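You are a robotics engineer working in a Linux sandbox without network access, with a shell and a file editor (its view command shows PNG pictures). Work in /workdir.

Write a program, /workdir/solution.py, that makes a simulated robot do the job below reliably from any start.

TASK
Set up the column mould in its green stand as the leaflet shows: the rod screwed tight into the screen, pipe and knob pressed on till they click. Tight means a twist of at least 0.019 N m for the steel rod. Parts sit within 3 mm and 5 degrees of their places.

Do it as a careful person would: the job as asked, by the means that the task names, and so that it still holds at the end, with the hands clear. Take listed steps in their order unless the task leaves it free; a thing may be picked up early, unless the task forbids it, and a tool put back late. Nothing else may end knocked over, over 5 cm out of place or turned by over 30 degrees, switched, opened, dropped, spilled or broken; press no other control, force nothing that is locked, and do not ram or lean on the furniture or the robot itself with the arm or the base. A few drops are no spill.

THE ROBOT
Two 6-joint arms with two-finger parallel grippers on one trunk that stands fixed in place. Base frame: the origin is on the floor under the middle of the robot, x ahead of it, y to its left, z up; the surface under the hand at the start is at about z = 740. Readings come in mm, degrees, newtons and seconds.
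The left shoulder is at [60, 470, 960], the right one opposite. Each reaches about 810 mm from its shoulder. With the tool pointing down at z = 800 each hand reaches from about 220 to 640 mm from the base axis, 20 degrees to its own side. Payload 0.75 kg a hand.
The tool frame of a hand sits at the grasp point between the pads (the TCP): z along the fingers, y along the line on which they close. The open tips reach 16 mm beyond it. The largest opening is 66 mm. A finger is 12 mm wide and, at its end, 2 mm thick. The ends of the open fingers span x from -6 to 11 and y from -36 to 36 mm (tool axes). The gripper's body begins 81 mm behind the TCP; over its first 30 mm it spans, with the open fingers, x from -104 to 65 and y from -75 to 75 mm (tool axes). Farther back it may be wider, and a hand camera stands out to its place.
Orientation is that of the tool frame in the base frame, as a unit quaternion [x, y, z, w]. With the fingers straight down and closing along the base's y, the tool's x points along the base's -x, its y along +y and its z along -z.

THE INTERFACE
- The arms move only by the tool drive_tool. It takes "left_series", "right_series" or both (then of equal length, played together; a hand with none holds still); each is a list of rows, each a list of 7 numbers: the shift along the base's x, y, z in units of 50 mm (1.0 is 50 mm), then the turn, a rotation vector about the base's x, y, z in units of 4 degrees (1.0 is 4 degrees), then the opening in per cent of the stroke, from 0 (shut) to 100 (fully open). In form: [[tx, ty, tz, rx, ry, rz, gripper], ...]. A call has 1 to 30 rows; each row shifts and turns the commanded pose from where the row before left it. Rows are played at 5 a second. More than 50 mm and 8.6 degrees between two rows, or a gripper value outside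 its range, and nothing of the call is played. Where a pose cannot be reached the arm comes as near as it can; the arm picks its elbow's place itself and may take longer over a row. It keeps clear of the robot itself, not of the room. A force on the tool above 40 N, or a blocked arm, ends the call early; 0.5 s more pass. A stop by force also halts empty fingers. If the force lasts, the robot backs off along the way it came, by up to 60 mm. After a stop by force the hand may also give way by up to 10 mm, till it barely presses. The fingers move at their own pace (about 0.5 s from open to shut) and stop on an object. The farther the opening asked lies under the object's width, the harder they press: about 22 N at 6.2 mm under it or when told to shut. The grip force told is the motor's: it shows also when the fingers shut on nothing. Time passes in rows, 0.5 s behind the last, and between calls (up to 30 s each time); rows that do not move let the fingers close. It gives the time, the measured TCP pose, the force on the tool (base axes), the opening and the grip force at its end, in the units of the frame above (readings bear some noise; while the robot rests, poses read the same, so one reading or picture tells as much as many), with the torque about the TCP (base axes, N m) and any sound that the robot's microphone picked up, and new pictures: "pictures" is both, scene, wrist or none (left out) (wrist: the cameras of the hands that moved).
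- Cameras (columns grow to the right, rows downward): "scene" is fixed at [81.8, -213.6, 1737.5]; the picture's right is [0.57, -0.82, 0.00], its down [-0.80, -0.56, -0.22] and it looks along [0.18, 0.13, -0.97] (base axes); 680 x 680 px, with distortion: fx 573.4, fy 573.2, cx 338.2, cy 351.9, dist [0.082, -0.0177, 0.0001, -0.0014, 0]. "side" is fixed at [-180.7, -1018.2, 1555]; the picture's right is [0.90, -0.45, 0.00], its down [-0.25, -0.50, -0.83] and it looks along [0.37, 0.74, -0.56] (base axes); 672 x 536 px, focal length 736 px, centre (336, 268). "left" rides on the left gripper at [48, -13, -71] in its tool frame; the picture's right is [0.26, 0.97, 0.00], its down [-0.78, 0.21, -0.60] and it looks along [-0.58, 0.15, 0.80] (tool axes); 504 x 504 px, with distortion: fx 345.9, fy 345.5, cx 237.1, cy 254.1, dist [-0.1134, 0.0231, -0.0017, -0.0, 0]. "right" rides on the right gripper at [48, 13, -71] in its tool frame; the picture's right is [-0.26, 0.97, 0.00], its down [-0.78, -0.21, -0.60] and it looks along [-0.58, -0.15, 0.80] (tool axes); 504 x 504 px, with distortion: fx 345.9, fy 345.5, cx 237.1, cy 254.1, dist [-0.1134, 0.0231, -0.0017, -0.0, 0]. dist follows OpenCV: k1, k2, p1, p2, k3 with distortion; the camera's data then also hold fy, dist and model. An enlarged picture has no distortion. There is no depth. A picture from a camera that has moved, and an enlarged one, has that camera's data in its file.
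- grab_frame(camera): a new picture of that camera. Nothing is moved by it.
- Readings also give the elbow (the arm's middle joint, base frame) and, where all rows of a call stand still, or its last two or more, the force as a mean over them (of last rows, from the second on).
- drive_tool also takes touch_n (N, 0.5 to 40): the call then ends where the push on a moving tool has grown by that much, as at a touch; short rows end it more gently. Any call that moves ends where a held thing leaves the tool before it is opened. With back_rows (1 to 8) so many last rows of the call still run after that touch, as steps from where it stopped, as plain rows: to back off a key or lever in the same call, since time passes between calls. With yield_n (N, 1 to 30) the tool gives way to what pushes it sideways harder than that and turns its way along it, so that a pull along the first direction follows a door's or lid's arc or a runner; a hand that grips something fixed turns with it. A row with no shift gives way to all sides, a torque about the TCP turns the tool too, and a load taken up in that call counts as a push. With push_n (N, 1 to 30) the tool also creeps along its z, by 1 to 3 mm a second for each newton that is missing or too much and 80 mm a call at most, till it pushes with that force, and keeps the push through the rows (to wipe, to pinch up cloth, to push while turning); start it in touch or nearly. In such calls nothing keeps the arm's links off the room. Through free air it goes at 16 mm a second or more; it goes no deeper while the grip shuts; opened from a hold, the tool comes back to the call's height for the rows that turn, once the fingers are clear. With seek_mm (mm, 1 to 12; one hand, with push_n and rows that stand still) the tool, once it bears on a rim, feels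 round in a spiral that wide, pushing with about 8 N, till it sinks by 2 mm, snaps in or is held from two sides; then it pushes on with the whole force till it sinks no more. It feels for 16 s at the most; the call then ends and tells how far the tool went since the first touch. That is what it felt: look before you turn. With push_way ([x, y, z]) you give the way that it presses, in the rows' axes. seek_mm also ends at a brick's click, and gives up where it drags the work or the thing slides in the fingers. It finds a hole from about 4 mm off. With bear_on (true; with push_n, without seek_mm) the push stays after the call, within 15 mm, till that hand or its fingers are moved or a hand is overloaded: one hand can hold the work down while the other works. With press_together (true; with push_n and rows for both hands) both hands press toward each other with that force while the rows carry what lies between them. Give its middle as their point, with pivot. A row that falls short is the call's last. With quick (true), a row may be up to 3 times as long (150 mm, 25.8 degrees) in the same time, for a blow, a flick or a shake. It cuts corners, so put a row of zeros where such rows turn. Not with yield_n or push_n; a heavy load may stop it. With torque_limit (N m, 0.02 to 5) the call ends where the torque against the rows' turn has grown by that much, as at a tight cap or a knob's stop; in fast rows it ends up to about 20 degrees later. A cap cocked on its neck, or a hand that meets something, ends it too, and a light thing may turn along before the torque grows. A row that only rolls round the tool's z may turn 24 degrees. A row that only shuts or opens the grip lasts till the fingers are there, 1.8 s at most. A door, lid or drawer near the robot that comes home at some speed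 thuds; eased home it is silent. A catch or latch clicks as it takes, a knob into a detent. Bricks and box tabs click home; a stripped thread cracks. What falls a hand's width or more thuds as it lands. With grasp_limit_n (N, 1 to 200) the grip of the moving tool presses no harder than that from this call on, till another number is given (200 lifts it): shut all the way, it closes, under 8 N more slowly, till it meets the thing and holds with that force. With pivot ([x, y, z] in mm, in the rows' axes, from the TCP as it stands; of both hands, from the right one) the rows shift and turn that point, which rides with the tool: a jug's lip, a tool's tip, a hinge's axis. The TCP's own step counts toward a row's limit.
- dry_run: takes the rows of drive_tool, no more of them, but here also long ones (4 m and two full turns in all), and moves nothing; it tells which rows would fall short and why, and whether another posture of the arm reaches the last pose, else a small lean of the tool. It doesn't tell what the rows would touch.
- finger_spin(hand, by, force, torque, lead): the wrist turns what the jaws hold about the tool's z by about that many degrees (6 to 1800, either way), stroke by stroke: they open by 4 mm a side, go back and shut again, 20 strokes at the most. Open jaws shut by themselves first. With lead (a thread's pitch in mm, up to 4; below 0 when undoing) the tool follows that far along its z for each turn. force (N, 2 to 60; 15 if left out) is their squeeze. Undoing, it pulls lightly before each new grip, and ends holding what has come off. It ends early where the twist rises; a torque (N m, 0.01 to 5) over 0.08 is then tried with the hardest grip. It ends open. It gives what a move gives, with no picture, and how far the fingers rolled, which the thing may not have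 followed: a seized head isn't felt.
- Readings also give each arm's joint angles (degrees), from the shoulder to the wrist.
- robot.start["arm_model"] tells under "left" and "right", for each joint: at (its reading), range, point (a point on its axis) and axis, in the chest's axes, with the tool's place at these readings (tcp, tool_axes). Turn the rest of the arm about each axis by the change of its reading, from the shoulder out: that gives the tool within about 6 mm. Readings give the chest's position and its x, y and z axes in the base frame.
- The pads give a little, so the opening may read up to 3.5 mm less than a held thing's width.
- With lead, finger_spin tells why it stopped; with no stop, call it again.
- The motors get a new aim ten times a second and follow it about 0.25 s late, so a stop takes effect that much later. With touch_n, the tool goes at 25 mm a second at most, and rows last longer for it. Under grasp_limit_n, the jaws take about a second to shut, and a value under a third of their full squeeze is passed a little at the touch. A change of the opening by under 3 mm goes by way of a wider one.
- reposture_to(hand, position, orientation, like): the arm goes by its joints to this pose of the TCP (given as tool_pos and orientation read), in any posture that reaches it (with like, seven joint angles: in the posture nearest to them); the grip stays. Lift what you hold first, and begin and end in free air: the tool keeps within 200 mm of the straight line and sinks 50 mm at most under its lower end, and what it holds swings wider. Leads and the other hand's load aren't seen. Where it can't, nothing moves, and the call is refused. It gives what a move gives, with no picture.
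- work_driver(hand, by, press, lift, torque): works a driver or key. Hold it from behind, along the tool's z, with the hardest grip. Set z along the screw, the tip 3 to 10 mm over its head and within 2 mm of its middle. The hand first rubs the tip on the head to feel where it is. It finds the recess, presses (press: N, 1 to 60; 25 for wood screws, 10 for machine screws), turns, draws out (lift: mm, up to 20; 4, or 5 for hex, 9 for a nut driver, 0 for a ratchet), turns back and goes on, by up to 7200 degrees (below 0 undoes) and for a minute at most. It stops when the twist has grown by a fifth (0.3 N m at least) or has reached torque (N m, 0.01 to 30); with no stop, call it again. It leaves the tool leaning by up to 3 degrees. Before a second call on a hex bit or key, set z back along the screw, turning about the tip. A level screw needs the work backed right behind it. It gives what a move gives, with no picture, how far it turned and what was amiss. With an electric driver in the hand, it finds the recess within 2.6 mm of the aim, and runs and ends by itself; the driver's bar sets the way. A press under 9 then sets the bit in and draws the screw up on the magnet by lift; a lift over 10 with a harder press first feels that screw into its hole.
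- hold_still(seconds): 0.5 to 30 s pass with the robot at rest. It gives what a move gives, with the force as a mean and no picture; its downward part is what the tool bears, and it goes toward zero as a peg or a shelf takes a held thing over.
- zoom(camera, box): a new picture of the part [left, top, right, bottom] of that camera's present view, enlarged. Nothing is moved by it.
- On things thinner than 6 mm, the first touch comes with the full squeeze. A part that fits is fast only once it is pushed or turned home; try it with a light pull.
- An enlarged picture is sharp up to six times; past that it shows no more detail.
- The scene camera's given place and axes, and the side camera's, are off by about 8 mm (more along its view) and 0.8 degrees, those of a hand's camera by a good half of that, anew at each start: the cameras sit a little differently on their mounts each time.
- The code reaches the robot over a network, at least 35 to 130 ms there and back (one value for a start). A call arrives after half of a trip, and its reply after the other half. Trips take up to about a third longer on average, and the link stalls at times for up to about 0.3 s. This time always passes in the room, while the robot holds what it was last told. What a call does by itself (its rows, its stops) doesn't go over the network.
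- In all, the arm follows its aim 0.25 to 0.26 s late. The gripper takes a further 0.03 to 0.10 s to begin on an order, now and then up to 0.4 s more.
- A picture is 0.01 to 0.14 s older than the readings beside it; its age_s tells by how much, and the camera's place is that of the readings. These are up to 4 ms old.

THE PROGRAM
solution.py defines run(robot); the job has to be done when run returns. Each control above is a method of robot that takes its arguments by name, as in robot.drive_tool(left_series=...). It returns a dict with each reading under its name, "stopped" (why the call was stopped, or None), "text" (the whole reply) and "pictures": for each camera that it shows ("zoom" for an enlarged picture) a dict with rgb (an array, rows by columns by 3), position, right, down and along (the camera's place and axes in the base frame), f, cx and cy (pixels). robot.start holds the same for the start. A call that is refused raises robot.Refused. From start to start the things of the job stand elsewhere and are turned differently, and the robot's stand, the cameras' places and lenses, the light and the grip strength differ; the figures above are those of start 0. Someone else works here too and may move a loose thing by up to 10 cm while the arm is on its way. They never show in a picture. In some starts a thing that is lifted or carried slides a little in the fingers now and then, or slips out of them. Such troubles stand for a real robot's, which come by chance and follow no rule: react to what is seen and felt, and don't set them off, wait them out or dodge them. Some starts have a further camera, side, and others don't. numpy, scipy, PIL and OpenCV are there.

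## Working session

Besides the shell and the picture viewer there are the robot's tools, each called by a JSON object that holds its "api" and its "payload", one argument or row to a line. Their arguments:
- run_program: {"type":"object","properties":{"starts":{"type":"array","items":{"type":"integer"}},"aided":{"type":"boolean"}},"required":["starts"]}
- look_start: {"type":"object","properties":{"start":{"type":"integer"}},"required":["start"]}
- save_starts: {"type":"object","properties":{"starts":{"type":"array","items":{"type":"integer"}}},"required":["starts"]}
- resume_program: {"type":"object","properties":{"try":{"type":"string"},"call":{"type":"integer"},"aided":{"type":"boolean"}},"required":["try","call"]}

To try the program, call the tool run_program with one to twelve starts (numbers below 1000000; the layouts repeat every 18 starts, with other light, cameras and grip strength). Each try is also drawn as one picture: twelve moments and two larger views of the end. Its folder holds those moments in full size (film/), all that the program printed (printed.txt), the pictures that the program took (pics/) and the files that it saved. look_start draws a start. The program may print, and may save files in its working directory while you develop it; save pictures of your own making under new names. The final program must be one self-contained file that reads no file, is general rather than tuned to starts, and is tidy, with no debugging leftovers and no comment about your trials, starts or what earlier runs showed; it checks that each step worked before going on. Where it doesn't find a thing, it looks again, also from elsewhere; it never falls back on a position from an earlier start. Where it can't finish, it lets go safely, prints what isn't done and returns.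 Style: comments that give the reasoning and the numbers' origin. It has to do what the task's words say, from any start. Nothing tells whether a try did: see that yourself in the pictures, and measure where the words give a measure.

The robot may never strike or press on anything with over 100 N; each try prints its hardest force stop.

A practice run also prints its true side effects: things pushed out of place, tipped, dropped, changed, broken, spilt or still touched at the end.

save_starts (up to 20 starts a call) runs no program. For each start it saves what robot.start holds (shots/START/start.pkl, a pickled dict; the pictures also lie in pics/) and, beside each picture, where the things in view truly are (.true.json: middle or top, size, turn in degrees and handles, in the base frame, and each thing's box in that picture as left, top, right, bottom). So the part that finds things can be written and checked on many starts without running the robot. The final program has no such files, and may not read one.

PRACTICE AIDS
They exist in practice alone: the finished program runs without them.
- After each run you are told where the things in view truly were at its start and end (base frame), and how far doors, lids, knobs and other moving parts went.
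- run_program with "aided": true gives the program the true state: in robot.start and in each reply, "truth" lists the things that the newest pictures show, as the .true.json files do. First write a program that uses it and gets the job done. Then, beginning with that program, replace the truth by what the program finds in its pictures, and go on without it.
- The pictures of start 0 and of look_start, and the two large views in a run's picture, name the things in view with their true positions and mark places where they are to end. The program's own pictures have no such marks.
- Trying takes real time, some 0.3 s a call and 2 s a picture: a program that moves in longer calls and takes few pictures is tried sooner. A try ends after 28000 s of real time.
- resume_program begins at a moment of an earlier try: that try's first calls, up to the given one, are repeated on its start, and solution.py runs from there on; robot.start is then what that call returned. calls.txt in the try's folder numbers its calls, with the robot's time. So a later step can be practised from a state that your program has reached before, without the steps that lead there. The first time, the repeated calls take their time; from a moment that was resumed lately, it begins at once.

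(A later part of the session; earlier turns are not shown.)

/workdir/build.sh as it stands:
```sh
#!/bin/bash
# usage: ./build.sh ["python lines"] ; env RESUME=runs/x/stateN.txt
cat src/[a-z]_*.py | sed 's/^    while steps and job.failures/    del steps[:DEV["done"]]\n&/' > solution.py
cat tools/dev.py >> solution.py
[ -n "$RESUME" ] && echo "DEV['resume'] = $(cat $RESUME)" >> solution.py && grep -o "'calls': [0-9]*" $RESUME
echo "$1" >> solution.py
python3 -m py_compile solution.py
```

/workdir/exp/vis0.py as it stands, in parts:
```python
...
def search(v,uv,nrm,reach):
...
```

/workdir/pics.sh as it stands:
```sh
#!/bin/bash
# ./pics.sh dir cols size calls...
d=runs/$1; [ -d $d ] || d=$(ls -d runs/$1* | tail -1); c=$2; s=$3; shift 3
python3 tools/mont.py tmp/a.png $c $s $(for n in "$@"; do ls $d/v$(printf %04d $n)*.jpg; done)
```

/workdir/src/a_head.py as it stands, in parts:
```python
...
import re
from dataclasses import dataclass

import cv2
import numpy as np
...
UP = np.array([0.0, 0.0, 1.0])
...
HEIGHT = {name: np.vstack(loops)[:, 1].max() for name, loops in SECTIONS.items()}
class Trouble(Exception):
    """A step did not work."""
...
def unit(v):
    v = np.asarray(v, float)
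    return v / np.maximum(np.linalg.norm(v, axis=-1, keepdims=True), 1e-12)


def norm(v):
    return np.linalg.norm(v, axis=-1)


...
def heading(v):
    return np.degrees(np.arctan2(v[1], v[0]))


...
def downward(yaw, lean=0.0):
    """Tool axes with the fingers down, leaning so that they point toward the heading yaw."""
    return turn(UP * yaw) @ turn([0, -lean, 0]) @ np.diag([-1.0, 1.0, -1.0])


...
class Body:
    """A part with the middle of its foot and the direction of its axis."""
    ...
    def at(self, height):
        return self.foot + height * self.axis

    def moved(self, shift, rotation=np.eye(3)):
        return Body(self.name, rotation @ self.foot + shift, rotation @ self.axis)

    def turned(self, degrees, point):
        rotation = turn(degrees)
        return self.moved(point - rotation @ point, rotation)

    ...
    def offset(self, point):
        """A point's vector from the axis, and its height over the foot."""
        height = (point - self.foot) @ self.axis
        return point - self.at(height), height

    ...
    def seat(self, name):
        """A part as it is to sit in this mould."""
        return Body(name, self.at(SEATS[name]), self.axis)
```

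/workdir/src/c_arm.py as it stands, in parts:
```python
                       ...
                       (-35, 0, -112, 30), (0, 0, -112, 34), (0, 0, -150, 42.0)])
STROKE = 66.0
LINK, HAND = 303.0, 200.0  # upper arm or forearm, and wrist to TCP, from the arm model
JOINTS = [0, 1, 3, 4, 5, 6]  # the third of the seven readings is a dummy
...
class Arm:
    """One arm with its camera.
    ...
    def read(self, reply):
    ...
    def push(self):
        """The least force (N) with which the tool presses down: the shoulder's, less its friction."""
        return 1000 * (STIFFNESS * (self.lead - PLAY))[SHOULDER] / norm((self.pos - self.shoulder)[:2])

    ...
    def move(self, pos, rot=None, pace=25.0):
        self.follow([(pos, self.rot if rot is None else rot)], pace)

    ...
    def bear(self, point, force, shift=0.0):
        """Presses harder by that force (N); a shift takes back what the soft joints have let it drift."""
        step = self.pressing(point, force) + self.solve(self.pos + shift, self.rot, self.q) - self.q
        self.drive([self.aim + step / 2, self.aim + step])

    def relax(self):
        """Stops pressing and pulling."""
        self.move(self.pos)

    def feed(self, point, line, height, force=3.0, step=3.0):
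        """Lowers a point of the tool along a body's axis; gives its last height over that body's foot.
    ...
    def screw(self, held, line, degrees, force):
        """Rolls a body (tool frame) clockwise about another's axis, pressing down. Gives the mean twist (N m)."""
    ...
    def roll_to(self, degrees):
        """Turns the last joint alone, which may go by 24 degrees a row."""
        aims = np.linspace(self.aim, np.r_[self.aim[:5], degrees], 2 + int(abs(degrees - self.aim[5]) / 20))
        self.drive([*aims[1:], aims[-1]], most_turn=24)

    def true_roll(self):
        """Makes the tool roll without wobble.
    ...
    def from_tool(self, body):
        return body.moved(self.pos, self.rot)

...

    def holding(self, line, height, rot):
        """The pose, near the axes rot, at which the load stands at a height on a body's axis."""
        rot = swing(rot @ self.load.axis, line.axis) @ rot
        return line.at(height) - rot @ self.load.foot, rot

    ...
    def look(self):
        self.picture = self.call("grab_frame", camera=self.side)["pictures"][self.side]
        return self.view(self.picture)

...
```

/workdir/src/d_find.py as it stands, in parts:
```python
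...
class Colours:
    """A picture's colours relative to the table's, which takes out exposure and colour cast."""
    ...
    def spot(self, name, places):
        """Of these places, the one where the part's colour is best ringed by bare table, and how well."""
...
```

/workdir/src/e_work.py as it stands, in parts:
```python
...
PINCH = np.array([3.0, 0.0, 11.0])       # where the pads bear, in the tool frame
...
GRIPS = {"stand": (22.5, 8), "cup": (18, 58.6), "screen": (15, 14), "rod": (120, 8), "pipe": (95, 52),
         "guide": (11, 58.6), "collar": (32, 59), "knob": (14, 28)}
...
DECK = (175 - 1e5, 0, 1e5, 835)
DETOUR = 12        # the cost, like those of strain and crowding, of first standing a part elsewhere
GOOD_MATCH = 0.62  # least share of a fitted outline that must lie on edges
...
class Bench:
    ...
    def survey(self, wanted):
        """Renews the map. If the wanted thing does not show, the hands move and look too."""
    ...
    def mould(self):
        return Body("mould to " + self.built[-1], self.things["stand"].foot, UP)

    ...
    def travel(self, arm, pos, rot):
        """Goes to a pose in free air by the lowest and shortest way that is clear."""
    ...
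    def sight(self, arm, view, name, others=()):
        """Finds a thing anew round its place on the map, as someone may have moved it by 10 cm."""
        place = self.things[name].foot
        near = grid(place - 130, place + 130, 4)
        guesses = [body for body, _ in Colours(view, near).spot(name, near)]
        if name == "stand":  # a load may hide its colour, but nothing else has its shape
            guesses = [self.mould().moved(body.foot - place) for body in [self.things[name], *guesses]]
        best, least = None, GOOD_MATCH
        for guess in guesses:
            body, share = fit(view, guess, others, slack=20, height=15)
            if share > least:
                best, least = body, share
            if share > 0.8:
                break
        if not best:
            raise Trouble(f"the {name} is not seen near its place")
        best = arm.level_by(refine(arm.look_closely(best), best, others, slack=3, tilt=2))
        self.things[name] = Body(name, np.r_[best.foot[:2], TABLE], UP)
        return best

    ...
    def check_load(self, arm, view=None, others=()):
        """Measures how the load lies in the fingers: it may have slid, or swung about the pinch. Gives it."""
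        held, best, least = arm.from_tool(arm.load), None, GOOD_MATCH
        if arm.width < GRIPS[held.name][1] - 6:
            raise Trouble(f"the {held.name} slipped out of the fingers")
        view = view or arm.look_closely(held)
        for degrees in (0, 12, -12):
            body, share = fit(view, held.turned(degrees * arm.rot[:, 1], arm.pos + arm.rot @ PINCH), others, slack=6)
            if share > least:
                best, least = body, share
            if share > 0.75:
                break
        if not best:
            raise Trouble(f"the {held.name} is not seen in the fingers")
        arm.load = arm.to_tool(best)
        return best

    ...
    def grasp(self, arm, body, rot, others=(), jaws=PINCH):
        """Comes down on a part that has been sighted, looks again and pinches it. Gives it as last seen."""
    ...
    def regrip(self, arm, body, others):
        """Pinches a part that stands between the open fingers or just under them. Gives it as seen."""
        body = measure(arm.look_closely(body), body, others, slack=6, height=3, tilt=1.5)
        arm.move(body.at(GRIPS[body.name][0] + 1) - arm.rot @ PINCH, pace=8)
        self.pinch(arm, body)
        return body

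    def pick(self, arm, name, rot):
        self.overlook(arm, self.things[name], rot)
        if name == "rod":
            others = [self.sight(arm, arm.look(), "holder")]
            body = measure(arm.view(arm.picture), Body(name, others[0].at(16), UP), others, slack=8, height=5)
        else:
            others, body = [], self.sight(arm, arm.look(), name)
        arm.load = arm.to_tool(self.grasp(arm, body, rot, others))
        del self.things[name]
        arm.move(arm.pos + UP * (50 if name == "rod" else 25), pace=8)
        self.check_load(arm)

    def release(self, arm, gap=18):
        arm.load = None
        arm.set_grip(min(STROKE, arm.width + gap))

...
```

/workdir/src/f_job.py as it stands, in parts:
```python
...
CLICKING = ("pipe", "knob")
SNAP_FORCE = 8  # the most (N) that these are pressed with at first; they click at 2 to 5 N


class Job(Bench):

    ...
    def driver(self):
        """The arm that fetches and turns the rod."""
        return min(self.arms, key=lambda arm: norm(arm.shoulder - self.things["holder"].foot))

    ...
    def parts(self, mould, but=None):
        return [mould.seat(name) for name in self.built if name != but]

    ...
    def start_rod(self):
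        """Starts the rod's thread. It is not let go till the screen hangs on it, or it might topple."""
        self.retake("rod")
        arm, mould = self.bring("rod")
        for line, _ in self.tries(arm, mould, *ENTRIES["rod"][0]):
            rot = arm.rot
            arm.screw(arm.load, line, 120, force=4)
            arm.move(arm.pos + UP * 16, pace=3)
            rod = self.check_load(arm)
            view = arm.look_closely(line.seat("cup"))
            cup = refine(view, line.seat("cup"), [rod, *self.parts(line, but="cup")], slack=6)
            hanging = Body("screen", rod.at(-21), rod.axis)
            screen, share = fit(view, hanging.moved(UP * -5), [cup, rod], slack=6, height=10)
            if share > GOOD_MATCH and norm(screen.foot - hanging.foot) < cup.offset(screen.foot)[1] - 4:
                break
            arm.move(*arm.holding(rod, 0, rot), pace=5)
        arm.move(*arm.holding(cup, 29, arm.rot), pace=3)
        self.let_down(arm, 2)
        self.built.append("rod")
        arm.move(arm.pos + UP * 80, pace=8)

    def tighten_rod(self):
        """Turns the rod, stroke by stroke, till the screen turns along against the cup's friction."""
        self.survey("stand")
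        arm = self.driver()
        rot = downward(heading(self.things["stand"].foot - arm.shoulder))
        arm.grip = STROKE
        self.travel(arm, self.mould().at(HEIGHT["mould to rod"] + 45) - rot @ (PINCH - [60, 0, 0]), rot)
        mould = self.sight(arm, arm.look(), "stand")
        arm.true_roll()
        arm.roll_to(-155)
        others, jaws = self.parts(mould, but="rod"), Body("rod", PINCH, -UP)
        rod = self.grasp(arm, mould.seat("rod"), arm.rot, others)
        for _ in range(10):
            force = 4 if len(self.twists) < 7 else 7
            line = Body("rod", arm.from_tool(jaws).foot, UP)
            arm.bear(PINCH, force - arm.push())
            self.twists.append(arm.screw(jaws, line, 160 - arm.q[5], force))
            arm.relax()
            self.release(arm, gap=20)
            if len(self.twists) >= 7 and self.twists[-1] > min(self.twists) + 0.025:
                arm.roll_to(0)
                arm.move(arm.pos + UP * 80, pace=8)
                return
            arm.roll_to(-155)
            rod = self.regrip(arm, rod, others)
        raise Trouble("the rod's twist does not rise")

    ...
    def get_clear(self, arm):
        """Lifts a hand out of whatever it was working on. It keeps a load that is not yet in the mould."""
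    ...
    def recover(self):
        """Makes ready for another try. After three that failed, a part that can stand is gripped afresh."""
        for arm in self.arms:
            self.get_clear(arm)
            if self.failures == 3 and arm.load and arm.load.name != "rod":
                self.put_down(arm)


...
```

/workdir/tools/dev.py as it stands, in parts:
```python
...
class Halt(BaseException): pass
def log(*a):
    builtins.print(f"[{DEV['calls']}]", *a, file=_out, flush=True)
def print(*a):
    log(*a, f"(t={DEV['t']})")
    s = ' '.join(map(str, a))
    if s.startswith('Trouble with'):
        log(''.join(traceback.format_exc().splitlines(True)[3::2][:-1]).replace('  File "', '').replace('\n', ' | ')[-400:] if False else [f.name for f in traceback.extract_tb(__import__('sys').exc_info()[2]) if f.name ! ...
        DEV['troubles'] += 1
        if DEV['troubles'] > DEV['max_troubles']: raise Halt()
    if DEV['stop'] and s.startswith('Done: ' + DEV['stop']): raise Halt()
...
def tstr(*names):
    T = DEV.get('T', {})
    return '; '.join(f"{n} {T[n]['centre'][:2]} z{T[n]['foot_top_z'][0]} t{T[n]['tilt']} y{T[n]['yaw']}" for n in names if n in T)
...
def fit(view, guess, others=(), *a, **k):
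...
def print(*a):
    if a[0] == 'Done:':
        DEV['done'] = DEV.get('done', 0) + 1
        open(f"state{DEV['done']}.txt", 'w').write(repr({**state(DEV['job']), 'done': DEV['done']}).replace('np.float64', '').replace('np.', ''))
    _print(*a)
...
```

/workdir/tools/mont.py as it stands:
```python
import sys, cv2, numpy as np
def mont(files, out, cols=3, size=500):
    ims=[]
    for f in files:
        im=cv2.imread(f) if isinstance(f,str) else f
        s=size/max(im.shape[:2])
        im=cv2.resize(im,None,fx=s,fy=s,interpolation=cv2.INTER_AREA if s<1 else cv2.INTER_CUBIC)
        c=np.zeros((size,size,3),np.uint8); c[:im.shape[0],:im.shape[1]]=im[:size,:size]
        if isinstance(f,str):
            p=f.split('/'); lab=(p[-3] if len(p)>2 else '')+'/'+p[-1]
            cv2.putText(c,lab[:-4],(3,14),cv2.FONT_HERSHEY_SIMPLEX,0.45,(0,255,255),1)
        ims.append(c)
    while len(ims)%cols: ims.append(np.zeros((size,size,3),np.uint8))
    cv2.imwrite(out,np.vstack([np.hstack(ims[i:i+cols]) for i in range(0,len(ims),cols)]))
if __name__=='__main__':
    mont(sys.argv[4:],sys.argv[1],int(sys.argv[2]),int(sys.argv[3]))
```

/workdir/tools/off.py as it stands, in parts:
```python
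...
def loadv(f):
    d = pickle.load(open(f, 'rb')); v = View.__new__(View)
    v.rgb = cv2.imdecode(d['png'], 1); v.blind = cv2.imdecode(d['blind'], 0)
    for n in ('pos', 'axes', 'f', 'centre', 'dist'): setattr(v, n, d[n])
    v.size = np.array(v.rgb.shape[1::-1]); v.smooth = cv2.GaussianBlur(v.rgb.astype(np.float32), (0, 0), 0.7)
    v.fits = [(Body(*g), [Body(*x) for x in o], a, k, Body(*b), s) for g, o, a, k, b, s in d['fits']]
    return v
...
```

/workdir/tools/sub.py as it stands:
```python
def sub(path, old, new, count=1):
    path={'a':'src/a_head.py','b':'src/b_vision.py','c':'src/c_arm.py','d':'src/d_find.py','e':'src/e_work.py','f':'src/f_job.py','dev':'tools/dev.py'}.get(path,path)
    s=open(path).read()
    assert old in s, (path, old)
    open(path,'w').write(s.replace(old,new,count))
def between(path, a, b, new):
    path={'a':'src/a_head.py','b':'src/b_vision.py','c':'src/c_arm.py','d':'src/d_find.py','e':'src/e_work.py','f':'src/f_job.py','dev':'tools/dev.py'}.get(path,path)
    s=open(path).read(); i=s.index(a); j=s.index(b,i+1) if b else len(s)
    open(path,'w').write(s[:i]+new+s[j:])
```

View /workdir/tmp/a.png

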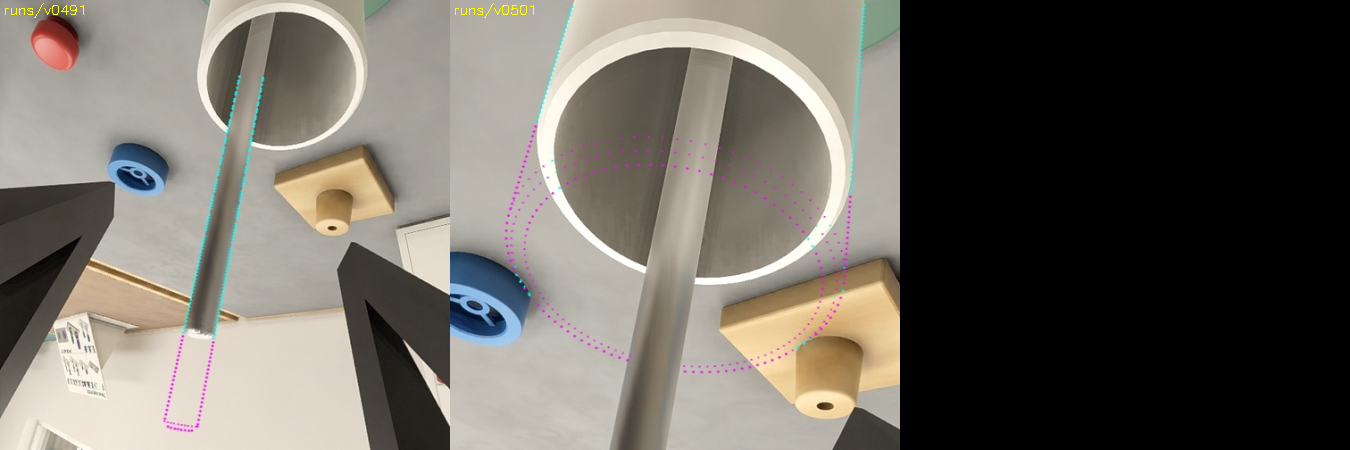

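```bash
cd /workdir && cat > exp/slides.py <<'EOF'
import re,sys,glob,numpy as np
for d in sorted(sum((glob.glob(f'runs/{a}_*') for a in sys.argv[1:]),[])):
    L=open(d+'/out.txt').read().split('\n'); prev={}; out=[]
    for i,l in enumerate(L):
        m=re.search(r'^\[(\d+)\]\s+load (\w+) pinch \[([^\]]*)\] h (\S+) axis \[([^\]]*)\] w (\S+)',l)
        if m:
            n=m[2]; v=np.r_[float(m[4]),np.array(m[5].split(),float),float(m[6])]; off=np.linalg.norm(np.array(m[3].split(),float))
            q=max(float(re.search(r' q (\S+)',x)[1]) for x in L[i-3:i] if x.startswith(f'[{m[1]}]') and f'fit {n}' in x)
            nom={'cup':18,'screen':15,'rod':120,'pipe':95,'guide':11,'collar':32,'knob':14}[n]
            if q<0.85 or abs(v[0]-nom+1)>3.5 or off>3 or (n in prev and int(m[1])-prev[n][0]<25 and np.abs(v-prev[n][1]).max()>3): out.append(f"[{m[1]}]{n} q{q} h{v[0]} off{off:.1f} ax{v[1]},{v[2]} w{v[3]}")
            prev[n]=(int(m[1]),v)
    if out: print(d[5:],'; '.join(out))
EOF
python3 exp/slides.py 043 044 045; ./pics.sh 045_start3 3 450 423 428 434
```

```text
043_start13 [134]screen q0.84 h14.8 off0.5 ax-25.6,0.1 w15.8; [179]rod q1.0 h117.2 off3.1 ax-17.3,0.2 w6.6; [188]rod q0.99 h117.2 off3.0 ax-17.0,0.1 w6.6; [200]rod q0.99 h116.9 off3.0 ax-17.7,0.2 w6.6; [205]rod q1.0 h115.9 off2.6 ax-21.3,1.4 w6.6; [631]knob q0.82 h11.4 off1.6 ax-10.0,0.2 w25.9; [637]knob q0.82 h11.2 off1.6 ax-10.1,0.3 w25.9
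043_start2 [225]screen q0.73 h13.9 off1.0 ax-9.9,0.0 w13.9; [503]pipe q0.96 h92.6 off0.5 ax-49.5,0.5 w50.7
043_start4 [252]rod q0.98 h118.3 off0.3 ax-22.6,0.5 w7.1; [673]knob q0.83 h14.1 off0.3 ax-24.7,-0.4 w26.2
043_start6 [213]rod q0.79 h125.3 off1.1 ax-17.3,-0.4 w6.9; [217]rod q0.99 h135.1 off0.1 ax-17.1,-0.2 w6.9; [223]rod q0.99 h136.2 off0.7 ax-17.3,-0.1 w6.9; [230]rod q0.99 h136.0 off0.7 ax-18.7,-0.1 w6.9; [235]rod q1.0 h135.5 off0.9 ax-18.8,-0.3 w6.9; [499]pipe q0.97 h97.0 off2.3 ax-40.5,-0.1 w50.4
044_start1 [111]cup q0.94 h30.0 off0.1 ax-16.2,0.5 w56.7; [115]cup q0.88 h30.2 off0.2 ax-16.1,0.4 w56.6; [123]cup q0.78 h30.1 off0.3 ax-16.2,0.4 w56.7; [130]cup q0.93 h30.0 off0.3 ax-16.3,0.4 w56.7; [165]screen q1.0 h18.1 off0.9 ax-13.8,-0.0 w13.8; [172]screen q1.0 h18.0 off0.8 ax-13.9,-0.0 w13.8; [180]screen q0.85 h18.0 off0.6 ax-13.8,-0.1 w13.8; [648]knob q0.79 h13.6 off0.2 ax-15.1,-0.6 w26.4; [654]knob q0.83 h13.6 off0.1 ax-15.0,-0.5 w26.4
044_start10 [650]knob q0.82 h14.4 off0.8 ax-9.6,0.1 w26.1
044_start12 [80]cup q0.78 h18.4 off1.4 ax-19.6,0.2 w57.5; [133]screen q0.83 h15.0 off1.4 ax-21.8,0.8 w14.1; [617]knob q0.82 h15.7 off0.5 ax-25.1,0.1 w26.0; [623]knob q0.83 h15.8 off0.8 ax-25.3,0.0 w26.0
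044_start3 [115]screen q0.83 h15.3 off0.3 ax-21.7,-0.1 w15.1; [134]screen q0.84 h15.4 off2.5 ax-21.4,0.2 w14.1; [496]guide q0.93 h13.6 off0.8 ax-11.4,-0.1 w57.4; [504]guide q0.95 h13.6 off0.8 ax-11.4,-0.1 w57.4; [521]guide q0.91 h13.7 off0.8 ax-11.3,-0.1 w57.4
044_start6 [168]screen q0.99 h10.2 off0.8 ax-8.4,0.3 w15.4; [172]screen q1.0 h10.2 off0.9 ax-8.6,0.3 w15.4; [178]screen q1.0 h10.2 off0.8 ax-8.9,0.3 w15.4; [186]screen q0.99 h10.1 off0.9 ax-8.3,0.3 w15.4
044_start7 [581]collar q0.99 h34.9 off0.5 ax-29.8,-0.1 w55.8; [592]collar q1.0 h34.8 off0.4 ax-29.9,0.0 w55.8; [601]collar q0.99 h34.9 off0.4 ax-29.9,0.0 w55.8
044_start9 [675]knob q0.76 h14.4 off1.3 ax-15.7,-0.2 w25.7; [681]knob q0.78 h14.5 off1.5 ax-15.7,-0.2 w25.7
045_start0 [119]cup q0.84 h17.2 off0.8 ax-19.6,-0.5 w57.7; [428]pipe q0.99 h97.3 off2.9 ax-29.4,-0.3 w50.4; [660]knob q0.77 h11.7 off1.5 ax-9.6,-0.3 w25.8; [666]knob q0.82 h11.7 off1.4 ax-9.9,-0.5 w25.8
045_start11 [657]knob q0.81 h13.5 off0.3 ax-14.9,-0.4 w26.3
045_start14 [210]rod q0.99 h113.7 off1.1 ax-12.9,-2.3 w6.8; [556]guide q0.91 h11.1 off0.7 ax-14.0,0.1 w57.6; [639]knob q0.79 h14.9 off0.9 ax-19.8,1.1 w26.1
045_start15 [233]screen q0.84 h13.7 off0.9 ax-21.5,0.0 w15.6; [640]guide q0.83 h10.7 off0.4 ax-5.4,0.2 w57.6; [744]knob q0.82 h11.5 off1.3 ax-20.2,-0.1 w25.7
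045_start17 [499]pipe q0.98 h90.4 off0.9 ax-30.2,0.4 w51.0
045_start20 [590]guide q0.92 h6.3 off2.0 ax-9.3,0.2 w58.1; [611]guide q0.92 h6.4 off2.0 ax-9.4,0.3 w58.1; [630]guide q0.9 h6.4 off2.0 ax-9.5,0.2 w58.1; [713]knob q0.82 h12.7 off1.6 ax-10.0,0.1 w26.9; [720]knob q0.79 h12.8 off1.8 ax-10.8,0.7 w26.9
045_start3 [150]screen q0.82 h14.8 off0.2 ax-21.4,-0.2 w15.0; [423]pipe q0.75 h92.4 off0.1 ax-35.3,-1.1 w49.9; [428]pipe q0.71 h95.6 off0.1 ax-35.3,-0.1 w49.9; [449]pipe q0.79 h96.0 off0.1 ax-35.2,-0.1 w49.9; [458]pipe q0.78 h94.3 off0.1 ax-35.4,-0.1 w49.9; [468]pipe q0.8 h91.7 off0.1 ax-35.7,-0.1 w49.9; [701]knob q0.83 h12.9 off1.7 ax-10.2,-0.5 w26.6
045_start31 [133]screen q0.81 h15.6 off0.4 ax-25.6,-0.2 w15.7; [195]rod q0.99 h118.1 off4.9 ax-16.2,-0.2 w6.5; [199]rod q0.98 h117.9 off6.3 ax-15.9,-0.1 w6.5; [207]rod q0.98 h118.0 off5.6 ax-15.9,-0.1 w6.5; [212]rod q0.98 h118.0 off5.5 ax-15.9,-0.1 w6.5; [223]rod q0.98 h117.9 off5.8 ax-16.3,0.5 w6.5; [228]rod q1.0 h118.4 off6.6 ax-19.0,3.3 w6.5; [638]knob q0.81 h13.1 off1.3 ax-9.9,0.2 w25.9
045_start34 [76]cup q0.82 h19.1 off1.9 ax-21.1,0.2 w56.7; [117]screen q0.83 h12.5 off1.0 ax-21.6,0.0 w14.2; [134]screen q0.83 h12.5 off1.0 ax-21.8,0.1 w14.1
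045_start8 [91]screen q0.82 h15.5 off0.4 ax-20.6,-0.3 w14.1; [109]screen q0.71 h15.0 off1.8 ax-29.3,-1.4 w14.1; [113]screen q0.95 h14.9 off0.1 ax-23.3,-0.2 w14.1; [561]collar q1.0 h26.8 off0.8 ax-24.9,-0.4 w57.6; [566]collar q1.0 h26.9 off0.9 ax-24.9,-0.5 w57.6; [578]collar q1.0 h26.8 off0.9 ax-25.1,-0.4 w57.6; [584]collar q1.0 h26.8 off1.0 ax-25.1,-0.3 w57.6; [592]collar q0.98 h26.8 off1.0 ax-25.0,-0.4 w57.6; [622]knob q0.98 h9.4 off0.3 ax-10.2,0.2 w26.2; [632]knob q0.84 h10.0 off0.7 ax-10.1,0.2 w26.2
```

View /workdir/tmp/a.png

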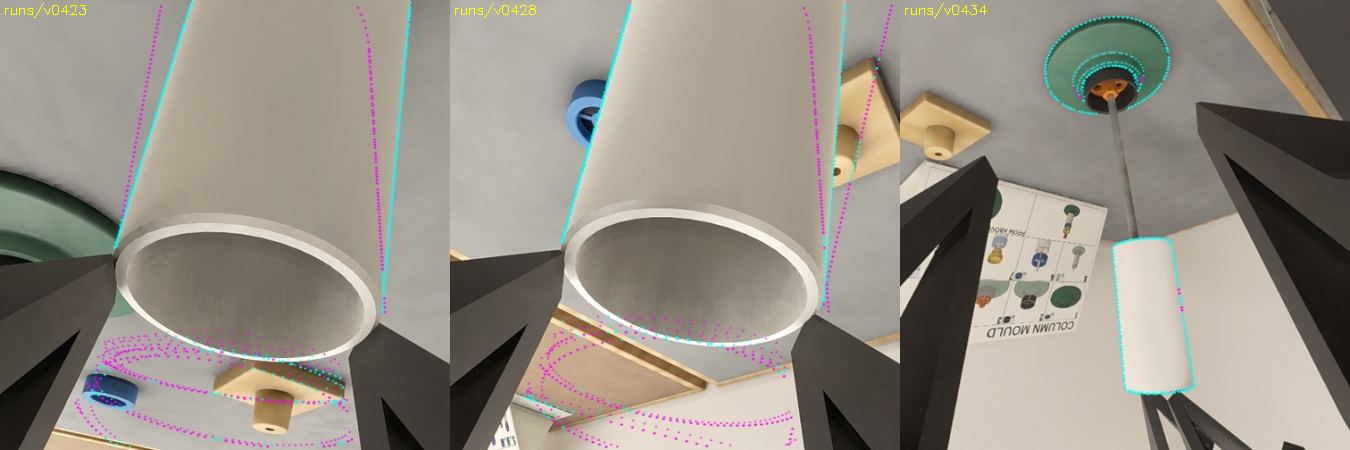

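```bash
cd /workdir && cat > /tmp/p.py <<'EOF'
exec(open('tools/sub.py').read())
sub('a', "from dataclasses import dataclass\n", "from dataclasses import dataclass\nfrom itertools import product\n")
sub('e', """        for degrees in (0, 12, -12):
            body, share = fit(view, held.turned(degrees * arm.rot[:, 1], arm.pos + arm.rot @ PINCH), others, slack=6)
            if share > least:
                best, least = body, share
            if share > 0.75:
                break
""", """        for degrees, slide in product((0, 12, -12), (0, 11, 22)):
            guess = held.moved(-slide * held.axis).turned(degrees * arm.rot[:, 1], arm.pos + arm.rot @ PINCH)
            body, share = fit(view, guess, others, slack=6)
            if share > least:
                best, least = body, share + 0.1  # a less likely guess must match clearly better
            if least > 0.97:
                break
""")
sub('e', """        guesses = [body for body, _ in Colours(view, near).spot(name, near)]
        if name == "stand":  # a load may hide its colour, but nothing else has its shape
            guesses = [self.mould().moved(body.foot - place) for body in [self.things[name], *guesses]]
        best, least = None, GOOD_MATCH
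        for guess in guesses:
            body, share = fit(view, guess, others, slack=20, height=15)
""", """        known = self.mould() if name == "stand" else self.things[name]
        best, least = None, GOOD_MATCH
        for guess in [known, *(known.moved(body.foot - place) for body, _ in Colours(view, near).spot(name, near))]:
            body, share = fit(view, guess, others, slack=20, height=15)
""")
sub('e', """            if share > 0.8:
                break
        if not best:
            raise Trouble(f"the {name} is not seen near""", """            if share > 0.9:
                break
        if not best:
            raise Trouble(f"the {name} is not seen near""")
EOF
python3 /tmp/p.py; cat > exp/cl.py <<'EOF'
exec(open('/workdir/tools/off.py').read())
import re
for d in sys.argv[1:]:
  L=open(d+'/out.txt').read().split('\n')
  for i,l in enumerate(L):
    m=re.search(r'^\[(\d+)\]\s+load (\w+) pinch \[([^\]]*)\] h (\S+)',l)
    if not m: continue
    for f in glob.glob(f'{d}/v{int(m[1]):04d}*.pkl'):
        D=pickle.load(open(f,'rb')); F=[x for x in D['fits'] if x[0][0]==m[2]]
        if not F or F[0][-1]>0.87: continue
        v=loadv(f); held,others,_,_,b0,s0=[x for x in v.fits if x[0].name==m[2]][0]
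        y=unit(np.cross(held.axis,held.at(GRIPS[held.name][0])-v.pos)); best,least,log=None,GOOD_MATCH,[]
        for degrees, slide in product((0, 12, -12), (0, 11, 22)):
            guess = held.moved(-slide * held.axis).turned(degrees * y, held.at(GRIPS[held.name][0]))
            body, share = fit(v, guess, others, slack=6); log.append(f"{share:.2f}/{norm(body.foot-b0.foot):.0f}")
            if share > least: best, least = body, share + 0.1
            if least>0.97: break
        print(f[5:],held.name,'CHANGED' if best and norm(best.foot-b0.foot)>1 else '',' '.join(log))
EOF
(python3 exp/cl.py runs/045_start{3,8,34,31,0} > tmp/p1.txt & python3 exp/cl.py runs/043_start{6,2} runs/044_start{1,9,12} runs/045_start15 > tmp/p2.txt; wait); cat tmp/p1.txt tmp/p2.txt
```

```text
045_start3/v0150.pkl screen  0.82/0 0.80/1 0.17/21 0.82/0 0.48/10 0.21/22 0.54/4 0.59/10 0.21/13
045_start3/v0423.pkl pipe CHANGED 0.75/0 1.00/21
045_start3/v0428.pkl pipe CHANGED 0.71/0 0.78/12 1.00/20
045_start3/v0449.pkl pipe CHANGED 0.79/0 0.96/20
045_start3/v0458.pkl pipe CHANGED 0.78/0 0.98/21
045_start3/v0468.pkl pipe CHANGED 0.80/0 0.98/24
045_start3/v0695.pkl knob  0.85/0 0.85/0 0.24/25 0.68/1 0.69/1 0.49/33 0.87/2 0.87/2 0.47/25
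045_start3/v0701.pkl knob  0.83/0 0.83/0 0.27/26 0.66/2 0.67/2 0.22/22 0.88/2 0.88/2 0.42/25
045_start8/v0043.pkl cup  0.87/0 0.87/0 0.32/20 0.78/0 0.29/10 0.24/27 0.48/6 0.50/7 0.15/21
045_start8/v0052.pkl cup  0.85/0 0.85/0 0.58/20 0.82/3 0.54/9 0.42/27 0.57/2 0.52/5 0.59/28
045_start8/v0091.pkl screen  0.82/0 0.82/0 0.22/21 0.83/1 0.51/11 0.22/20 0.67/4 0.50/8 0.23/21
045_start8/v0109.pkl screen CHANGED 0.70/0 0.70/0 0.47/22 0.80/1 0.44/6 0.50/22 0.69/2 0.49/5 0.46/24
045_start8/v0632.pkl knob  0.84/0 0.85/0 0.28/23 0.67/1 0.70/1 0.45/36 0.88/2 0.88/2 0.40/24
045_start34/v0076.pkl cup  0.82/0 0.82/0 0.39/24 0.70/1 0.56/9 0.43/25 0.52/4 0.47/7 0.50/26
045_start34/v0117.pkl screen  0.83/0 0.85/1 0.18/23 0.81/0 0.34/8 0.18/22 0.61/4 0.52/6 0.40/16
045_start34/v0134.pkl screen  0.83/0 0.83/0 0.59/23 0.82/0 0.58/10 0.62/22 0.63/2 0.64/0 0.30/20
045_start31/v0133.pkl screen  0.81/0 0.69/1 0.18/22 0.83/0 0.30/6 0.15/21 0.48/3 0.51/3 0.16/22
045_start31/v0153.pkl screen  0.85/0 0.85/0 0.69/22 0.84/0 0.38/8 0.75/22 0.55/2 0.56/0 0.44/24
045_start31/v0638.pkl knob  0.81/0 0.82/0 0.27/25 0.72/1 0.72/1 0.29/21 0.80/2 0.80/2 0.50/25
045_start0/v0119.pkl cup  0.84/0 0.84/0 0.48/22 0.83/0 0.54/10 0.41/28 0.55/6 0.39/10 0.48/25
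045_start0/v0567.pkl guide  0.85/0 0.88/0 0.28/22 0.84/0 0.41/7 0.25/23 0.41/2 0.40/14 0.40/14
045_start0/v0660.pkl knob  0.77/0 0.77/0 0.42/24 0.66/1 0.29/9 0.24/23 0.79/1 0.79/1 0.51/23
045_start0/v0666.pkl knob  0.82/0 0.82/0 0.21/24 0.68/1 0.69/1 0.25/26 0.84/1 0.84/1 0.37/25
043_start6/v0213.pkl rod CHANGED 0.79/0 0.98/10
043_start2/v0141.pkl cup  0.85/0 0.47/2 0.12/18 0.61/2 0.54/4 0.08/21 0.37/7 0.32/5 0.19/12
043_start2/v0160.pkl cup  0.86/0 0.83/1 0.28/22 0.77/3 0.72/4 0.35/28 0.41/5 0.42/5 0.25/12
043_start2/v0225.pkl screen  0.73/0 0.73/0 0.67/23 0.67/0 0.43/4 0.65/22 0.66/0 0.68/1 0.61/24
043_start2/v0503.pkl pipe CHANGED 0.44/0 0.38/12 0.33/27 0.97/28
044_start1/v0123.pkl cup  0.78/0 0.78/0 0.41/21 0.56/2 0.47/9 0.44/14 0.51/3 0.46/13 0.50/25
044_start1/v0180.pkl screen  0.85/0 0.85/0 0.47/22 0.81/0 0.46/9 0.53/22 0.79/3 0.55/9 0.40/24
044_start1/v0648.pkl knob  0.79/0 0.79/0 0.27/21 0.68/1 0.26/9 0.23/25 0.77/2 0.81/1 0.48/24
044_start1/v0654.pkl knob  0.83/0 0.83/0 0.26/24 0.68/2 0.68/1 0.24/28 0.77/2 0.80/2 0.41/24
044_start9/v0675.pkl knob  0.76/0 0.76/0 0.17/21 0.62/2 0.32/7 0.22/22 0.77/2 0.76/2 0.52/23
044_start9/v0681.pkl knob  0.78/0 0.75/0 0.21/23 0.71/2 0.64/2 0.23/20 0.74/2 0.75/2 0.39/25
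044_start12/v0073.pkl cup  0.86/0 0.86/0 0.38/20 0.77/1 0.33/9 0.34/26 0.71/3 0.51/6 0.32/12
044_start12/v0080.pkl cup  0.78/0 0.78/0 0.43/22 0.50/2 0.49/12 0.36/28 0.52/3 0.45/11 0.47/25
044_start12/v0133.pkl screen  0.74/0 0.74/0 0.44/23 0.83/0 0.37/10 0.53/22 0.78/3 0.56/9 0.39/13
044_start12/v0617.pkl knob  0.82/0 0.81/0 0.22/20 0.58/5 0.25/8 0.42/29 0.61/2 0.63/2 0.43/24
044_start12/v0623.pkl knob  0.83/0 0.83/0 0.20/22 0.73/2 0.29/10 0.23/19 0.64/2 0.65/2 0.45/25
045_start15/v0233.pkl screen  0.84/0 0.82/0 0.62/23 0.83/0 0.41/10 0.69/22 0.68/2 0.59/8 0.55/23
045_start15/v0640.pkl guide  0.83/0 0.84/0 0.28/23 0.50/2 0.40/9 0.35/14 0.44/10 0.38/9 0.39/29
045_start15/v0744.pkl knob  0.82/0 0.82/0 0.28/19 0.63/3 0.20/9 0.20/17 0.58/2 0.55/3 0.44/25
```

```bash
cd /workdir && cat > /tmp/p.py <<'EOF'
exec(open('tools/sub.py').read())
sub('e', "product((0, 12, -12), (0, 11, 22))", "product((0, 12, -12), np.arange(0, np.clip(arm.depth() + 2, 1, 35), 10))")
sub('c', """    def holding(self, line, height, rot):""", """    def depth(self):
        \"\"\"How far (mm) the fingertips reach down past the top of the load.\"\"\"
        return HEIGHT[self.load.name] - self.load.offset(FINGERTIPS)[1]

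    def holding(self, line, height, rot):""")
sub('c', "STROKE = 66.0\n", "FINGERTIPS = np.array([3.0, 0.0, 16.6])\nSTROKE = 66.0\n")
sub('e', """        arm.move(arm.pos + UP * (50 if name == "rod" else 25), pace=8)
        self.check_load(arm)
""", """        arm.move(arm.pos + UP * (50 if name == "rod" else 25), pace=8)
        self.check_load(arm)
        if arm.depth() < LEAST_DEPTH:
            raise Trouble(f"the {name} slid down to the fingertips")
""")
sub('e', "DETOUR = 12  ", "LEAST_DEPTH = 6    # of a grip (mm) that is fit for carrying\nDETOUR = 12  ")
sub('f', """        \"\"\"Makes ready for another try. After three that failed, a part that can stand is gripped afresh.\"\"\"
        for arm in self.arms:
            self.get_clear(arm)
            if self.failures == 3 and arm.load and arm.load.name != "rod":
""", """        \"\"\"Makes ready for another try. A part that is barely held, or has failed thrice, is gripped afresh.\"\"\"
        for arm in self.arms:
            self.get_clear(arm)
            if arm.load and arm.load.name != "rod" and (self.failures == 3 or arm.depth() < LEAST_DEPTH):
""")
EOF
python3 /tmp/p.py; cat > /tmp/x.py <<'EOF'
def _tight(self):
    self.survey("stand")
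    arm = self.driver()
    rot = downward(heading(self.things["stand"].foot - arm.shoulder))
    arm.grip = STROKE
    self.travel(arm, self.mould().at(HEIGHT["mould to rod"] + 45) - rot @ (PINCH - [60, 0, 0]), rot)
    mould = self.sight(arm, arm.look(), "stand")
    arm.true_roll()
    arm.roll_to(-155)
    others, jaws = self.parts(mould, but="rod"), Body("rod", PINCH, -UP)
    rod = self.grasp(arm, mould.seat("rod"), arm.rot, others)
    for force in (None, 0, 4, 8, 12, 18, None):
        if force is None:
            arm.move(arm.pos + UP * 14, pace=4)
            arm.move(arm.pos + UP * -3, pace=4)
        line = Body("rod", arm.from_tool(jaws).foot, UP)
        if force is not None: arm.bear(PINCH, force - arm.push())
        log('FORCE', force)
        arm.screw(jaws, line, 160 - arm.q[5], arm.push() if force is None else force)
        if force is None: arm.feed(PINCH, line, -30, force=1)
        arm.relax()
        self.release(arm, gap=20)
        arm.roll_to(-155)
        rod = self.regrip(arm, rod, others)
    raise Halt()
_d = Arm.drive
def _drive(a, *x, **k):
    _d(a, *x, **k)
    if traceback.extract_stack()[-2].name == 'screw': log('     tq', a.reply[a.side + '_torque'], a.reply[a.side + '_ft_force'], f"push {a.push():.1f}", tstr('rod', 'screen', 'cup'))
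Arm.drive = _drive
Job.put_in = lambda self, name: _tight(self)
EOF
RESUME=runs/045_start8/state6.txt ./build.sh "$(cat /tmp/x.py)"
```

```text
'calls': 349
```

{"api": "resume_program", "payload": {
  "try": "045_start8",
  "call": 349,
  "aided": true
}}

```text
start 8: the program ran to its end; ended at 683 s after 172 calls; force stops 0; side effects: col rod is still touched; picture: runs/046_start8/film.png
truly, at the start (base frame, mm): iron stand middle [288.0, -54.0, 752.0], turned 114.0 degrees; end cup middle [440.0, 46.0, 753.0], turned -88.0 degrees; flower screen middle [365.0, 135.0, 751.0], turned -171.0 degrees; rod guide middle [388.0, -366.0, 750.0], turned 148.0 degrees; pouring collar middle [343.0, 249.0, 760.0], turned -16.0 degrees; steel rod middle [404.0, -213.0, 843.0], turned -100.0 degrees; mould pipe middle [435.0, -104.0, 795.0], turned 56.0 degrees; pull knob middle [309.0, -215.0, 751.0], turned 167.0 degrees; rod holder middle [404.0, -213.0, 764.0], turned -100.0 degrees; column mould leaflet middle [614.0, -38.0, 873.0], turned -88.0 degrees
truly, at the end (base frame, mm): iron stand middle [287.0, -53.0, 752.0], turned 114.0 degrees; end cup middle [287.0, -53.0, 767.0], turned -138.0 degrees; flower screen middle [286.0, -52.0, 769.0], turned 10.0 degrees; rod guide middle [388.0, -366.0, 750.0], turned 148.0 degrees; pouring collar middle [343.0, 249.0, 760.0], turned -16.0 degrees; steel rod middle [286.0, -52.0, 863.0], turned -111.0 degrees; mould pipe middle [435.0, -104.0, 795.0], turned 56.0 degrees; pull knob middle [309.0, -215.0, 751.0], turned 167.0 degrees; rod holder middle [403.0, -214.0, 764.0], turned -100.0 degrees; column mould leaflet middle [614.0, -38.0, 873.0], turned -88.0 degrees
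done 6 troubles 0 calls 521 t 683.4 cpu 9
```

```bash
cd /workdir && grep -E "FORCE|tq|screw|!!|fit rod|Error|Trouble" runs/046*/out.txt | sed 's/  */ /g' | cut -c1-200 | awk '/tq/{print $1,$3,$4,$5,$9,$10; next} {print}'
```

```text
[373] fit rod [284.6 -57.4 773.2] tilt [0.7 1.6] q 0.94 n 213 moved [-0.3 4.1 2.6] | rod [285.0, -50.0] z775.0 t0 y68.0
[393] FORCE None
[394] [-0.02, -0.11, 0.08] push -8.0
[395] [0.03, 0.02, 0.02] push -6.2
[396] [0.18, -0.12, 0.0] push -6.2
[397] [0.36, -0.13, 0.01] push -8.7
[398] [-0.11, -0.01, 0.0] push -9.0
[399] [0.01, 0.03, 0.01] push -8.7
[400] [0.18, -0.04, 0.02] push -10.0
[401] [-0.34, 0.23, -0.01] push -10.5
[401] screw twist 0.016 miss [-0.5 -2.5] z 907.3 push -10.5 | rod [284.0, -52.0] z778.0 t1 y115.0; screen [284.0, -51.0] z761.0 t1 y-177.0; cup [288.0, -53.0] z754.0 t0 y-117.0
[410] fit rod [286.4 -53.9 773.5] tilt [0.8 1.7] q 0.93 n 134 moved [1.8 3.5 0.3] | rod [286.0, -49.0] z775.0 t0 y114.0
[415] FORCE 0
[416] [-0.05, -0.01, 0.01] push 0.2
[417] [-0.07, 0.08, -0.02] push 0.8
[418] [0.13, -0.06, 0.0] push 1.6
[419] [0.02, -0.05, 0.01] push -2.1
[420] [0.08, -0.2, 0.03] push -2.5
[421] [0.15, -0.2, 0.08] push -0.0
[422] [-0.39, 0.39, 0.05] push 1.9
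[423] [0.22, -0.16, 0.1] push -1.5
[423] screw twist 0.033 miss [0.4 1.7] z 897.2 push -1.5 | rod [287.0, -47.0] z775.0 t1 y-157.0; screen [286.0, -48.0] z757.0 t1 y-89.0; cup [288.0, -53.0] z754.0 t0 y-120.0
[427] fit rod [286.4 -54.1 773.3] tilt [0.8 1.7] q 0.96 n 188 moved [ 0. -0.2 -0.2] | rod [286.0, -49.0] z775.0 t0 y-158.0
[431] FORCE 4
[432] [-0.47, 0.2, 0.05] push 5.3
[433] [0.28, -0.1, 0.02] push 3.5
[434] [0.19, -0.01, 0.05] push 4.3
[435] [0.31, -0.15, 0.09] push 4.5
[436] [-0.25, 0.11, 0.06] push 4.3
[437] [-0.49, 0.17, 0.07] push 5.1
[438] [0.09, -0.05, 0.15] push 0.8
[439] [-0.22, 0.31, 0.03] push 2.8
[439] screw twist 0.065 miss [-0.4 0.9] z 894.2 push 2.8 | rod [285.0, -47.0] z774.0 t1 y26.0; screen [285.0, -49.0] z757.0 t1 y94.0; cup [287.0, -53.0] z754.0 t0 y-125.0
[443] fit rod [284.8 -54.6 773.2] tilt [0.7 1.7] q 0.88 n 154 moved [-1.6 -0.5 -0.1] | rod [285.0, -49.0] z775.0 t0 y26.0
[447] FORCE 8
[448] [0.12, -0.08, 0.07] push 5.2
[449] [0.08, -0.05, 0.03] push 7.7
[450] [-0.35, 0.2, 0.02] push 6.3
[451] [-0.38, 0.2, 0.07] push 8.1
[452] [-0.4, -0.02, 0.09] push 8.0
[453] [0.17, -0.06, 0.07] push 5.4
[454] [0.0, 0.11, 0.1] push 6.3
[455] [-0.07, 0.11, 0.07] push 6.9
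[455] screw twist 0.065 miss [-0.2 -0.3] z 888.6 push 6.9 | rod [284.0, -49.0] z774.0 t0 y-45.0; screen [284.0, -49.0] z757.0 t0 y23.0; cup [287.0, -53.0] z754.0 t0 y-129.0
[459] fit rod [284.2 -54.8 773.3] tilt [0.8 1.7] q 0.94 n 145 moved [-0.6 -0.2 0.1] | rod [284.0, -50.0] z775.0 t0 y-45.0
[463] FORCE 12
[464] [-0.34, 0.19, 0.03] push 10.3
[465] [-0.27, 0.15, 0.04] push 9.4
[466] [0.07, -0.04, 0.03] push 8.3
[467] [-0.35, 0.22, 0.0] push 12.0
[468] [0.0, -0.06, 0.03] push 8.3
[469] [-0.26, 0.17, 0.05] push 10.5
[470] [-0.15, 0.06, 0.04] push 9.3
[471] [-0.26, 0.05, 0.09] push 8.4
[471] screw twist 0.039 miss [-0.1 -1. ] z 882.5 push 8.4 | rod [283.0, -49.0] z774.0 t0 y-66.0; screen [284.0, -49.0] z757.0 t0 y2.0; cup [287.0, -53.0] z754.0 t0 y-133.0
[475] fit rod [283.5 -54.5 773.2] tilt [0.8 1.6] q 0.94 n 146 moved [-0.6 0.3 -0.1] | rod [284.0, -49.0] z775.0 t0 y-66.0
[478] FORCE 18
[479] [-0.39, 0.05, 0.06] push 13.3
[480] [-0.26, -0.01, 0.09] push 12.8
[481] [-0.33, 0.07, 0.08] push 14.2
[482] [-0.45, 0.02, 0.07] push 14.6
[483] [-0.1, -0.13, 0.13] push 12.0
[484] [0.01, -0.34, 0.12] push 15.9
[485] [-0.27, -0.19, 0.14] push 14.1
[486] [0.05, -0.34, 0.1] push 14.6
[486] screw twist 0.099 miss [ 4.2 -1.6] z 868.9 push 14.6 | rod [287.0, -55.0] z774.0 t2 y-109.0; screen [286.0, -51.0] z756.0 t2 y-41.0; cup [287.0, -53.0] z754.0 t0 y-138.0
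[490] fit rod [283.6 -57.8 772.8] tilt [ 0.4 -0.6] q 0.96 n 185 moved [ 0.1 -3.3 -0.4] | rod [283.0, -56.0] z776.0 t2 y-159.0
[497] FORCE None
[498] [0.19, -0.03, 0.01] push -8.0
[499] [0.19, -0.02, -0.03] push -2.7
[500] [0.19, -0.06, 0.04] push -2.8
[501] [0.34, -0.08, -0.03] push -4.4
[502] [0.22, -0.2, 0.03] push -4.8
[503] [-0.12, 0.07, 0.01] push -5.5
[504] [0.28, -0.14, 0.0] push -10.1
[505] [0.26, -0.17, 0.0] push -11.5
[505] screw twist 0.004 miss [1. 0.9] z 926.5 push -11.5 | rod [284.0, -53.0] z799.0 t1 y-110.0; screen [285.0, -54.0] z781.0 t1 y10.0; cup [287.0, -53.0] z754.0 t0 y-138.0
[519] fit rod [285.6 -57.3 772.6] tilt [0.9 1.7] q 0.89 n 130 moved [ 2. 0.5 -0.2] | rod [286.0, -52.0] z776.0 t0 y-111.0
```

```bash
cd /workdir && cat > /tmp/p.py <<'EOF'
exec(open('tools/sub.py').read())
sub('f', """            force = 4 if len(self.twists) < 7 else 7
""", "")
sub('f', "arm.bear(PINCH, force - arm.push())", "arm.bear(PINCH, SCREW_FORCE - arm.push())")
sub('f', "160 - arm.q[5], force))", "160 - arm.q[5], SCREW_FORCE))")
sub('f', "arm.screw(arm.load, line, 120, force=4)", "arm.screw(arm.load, line, 120, SCREW_FORCE)")
sub('f', """            if len(self.twists) >= 7 and self.twists[-1] > min(self.twists) + 0.025:
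""", """            # The thread runs freely for five strokes; those tell the wrist's own friction.
            if len(self.twists) >= 7 and np.mean(self.twists[-2:]) > np.median(self.twists[:5]) + TIGHT:
""")
sub('f', """SNAP_FORCE = 8  # the most (N) that these are pressed with at first; they click at 2 to 5 N
""", """SNAP_FORCE = 8   # the most (N) that these are pressed with at first; they click at 2 to 5 N
SCREW_FORCE = 4  # on the rod (N): the cup then holds the screen to 0.04 N m, and the fingers slip no sooner
TIGHT = 0.019    # N m, from the task
""")
EOF
python3 /tmp/p.py; ./build.sh "DEV['max_troubles']=8"
```

```text
(no output)
```

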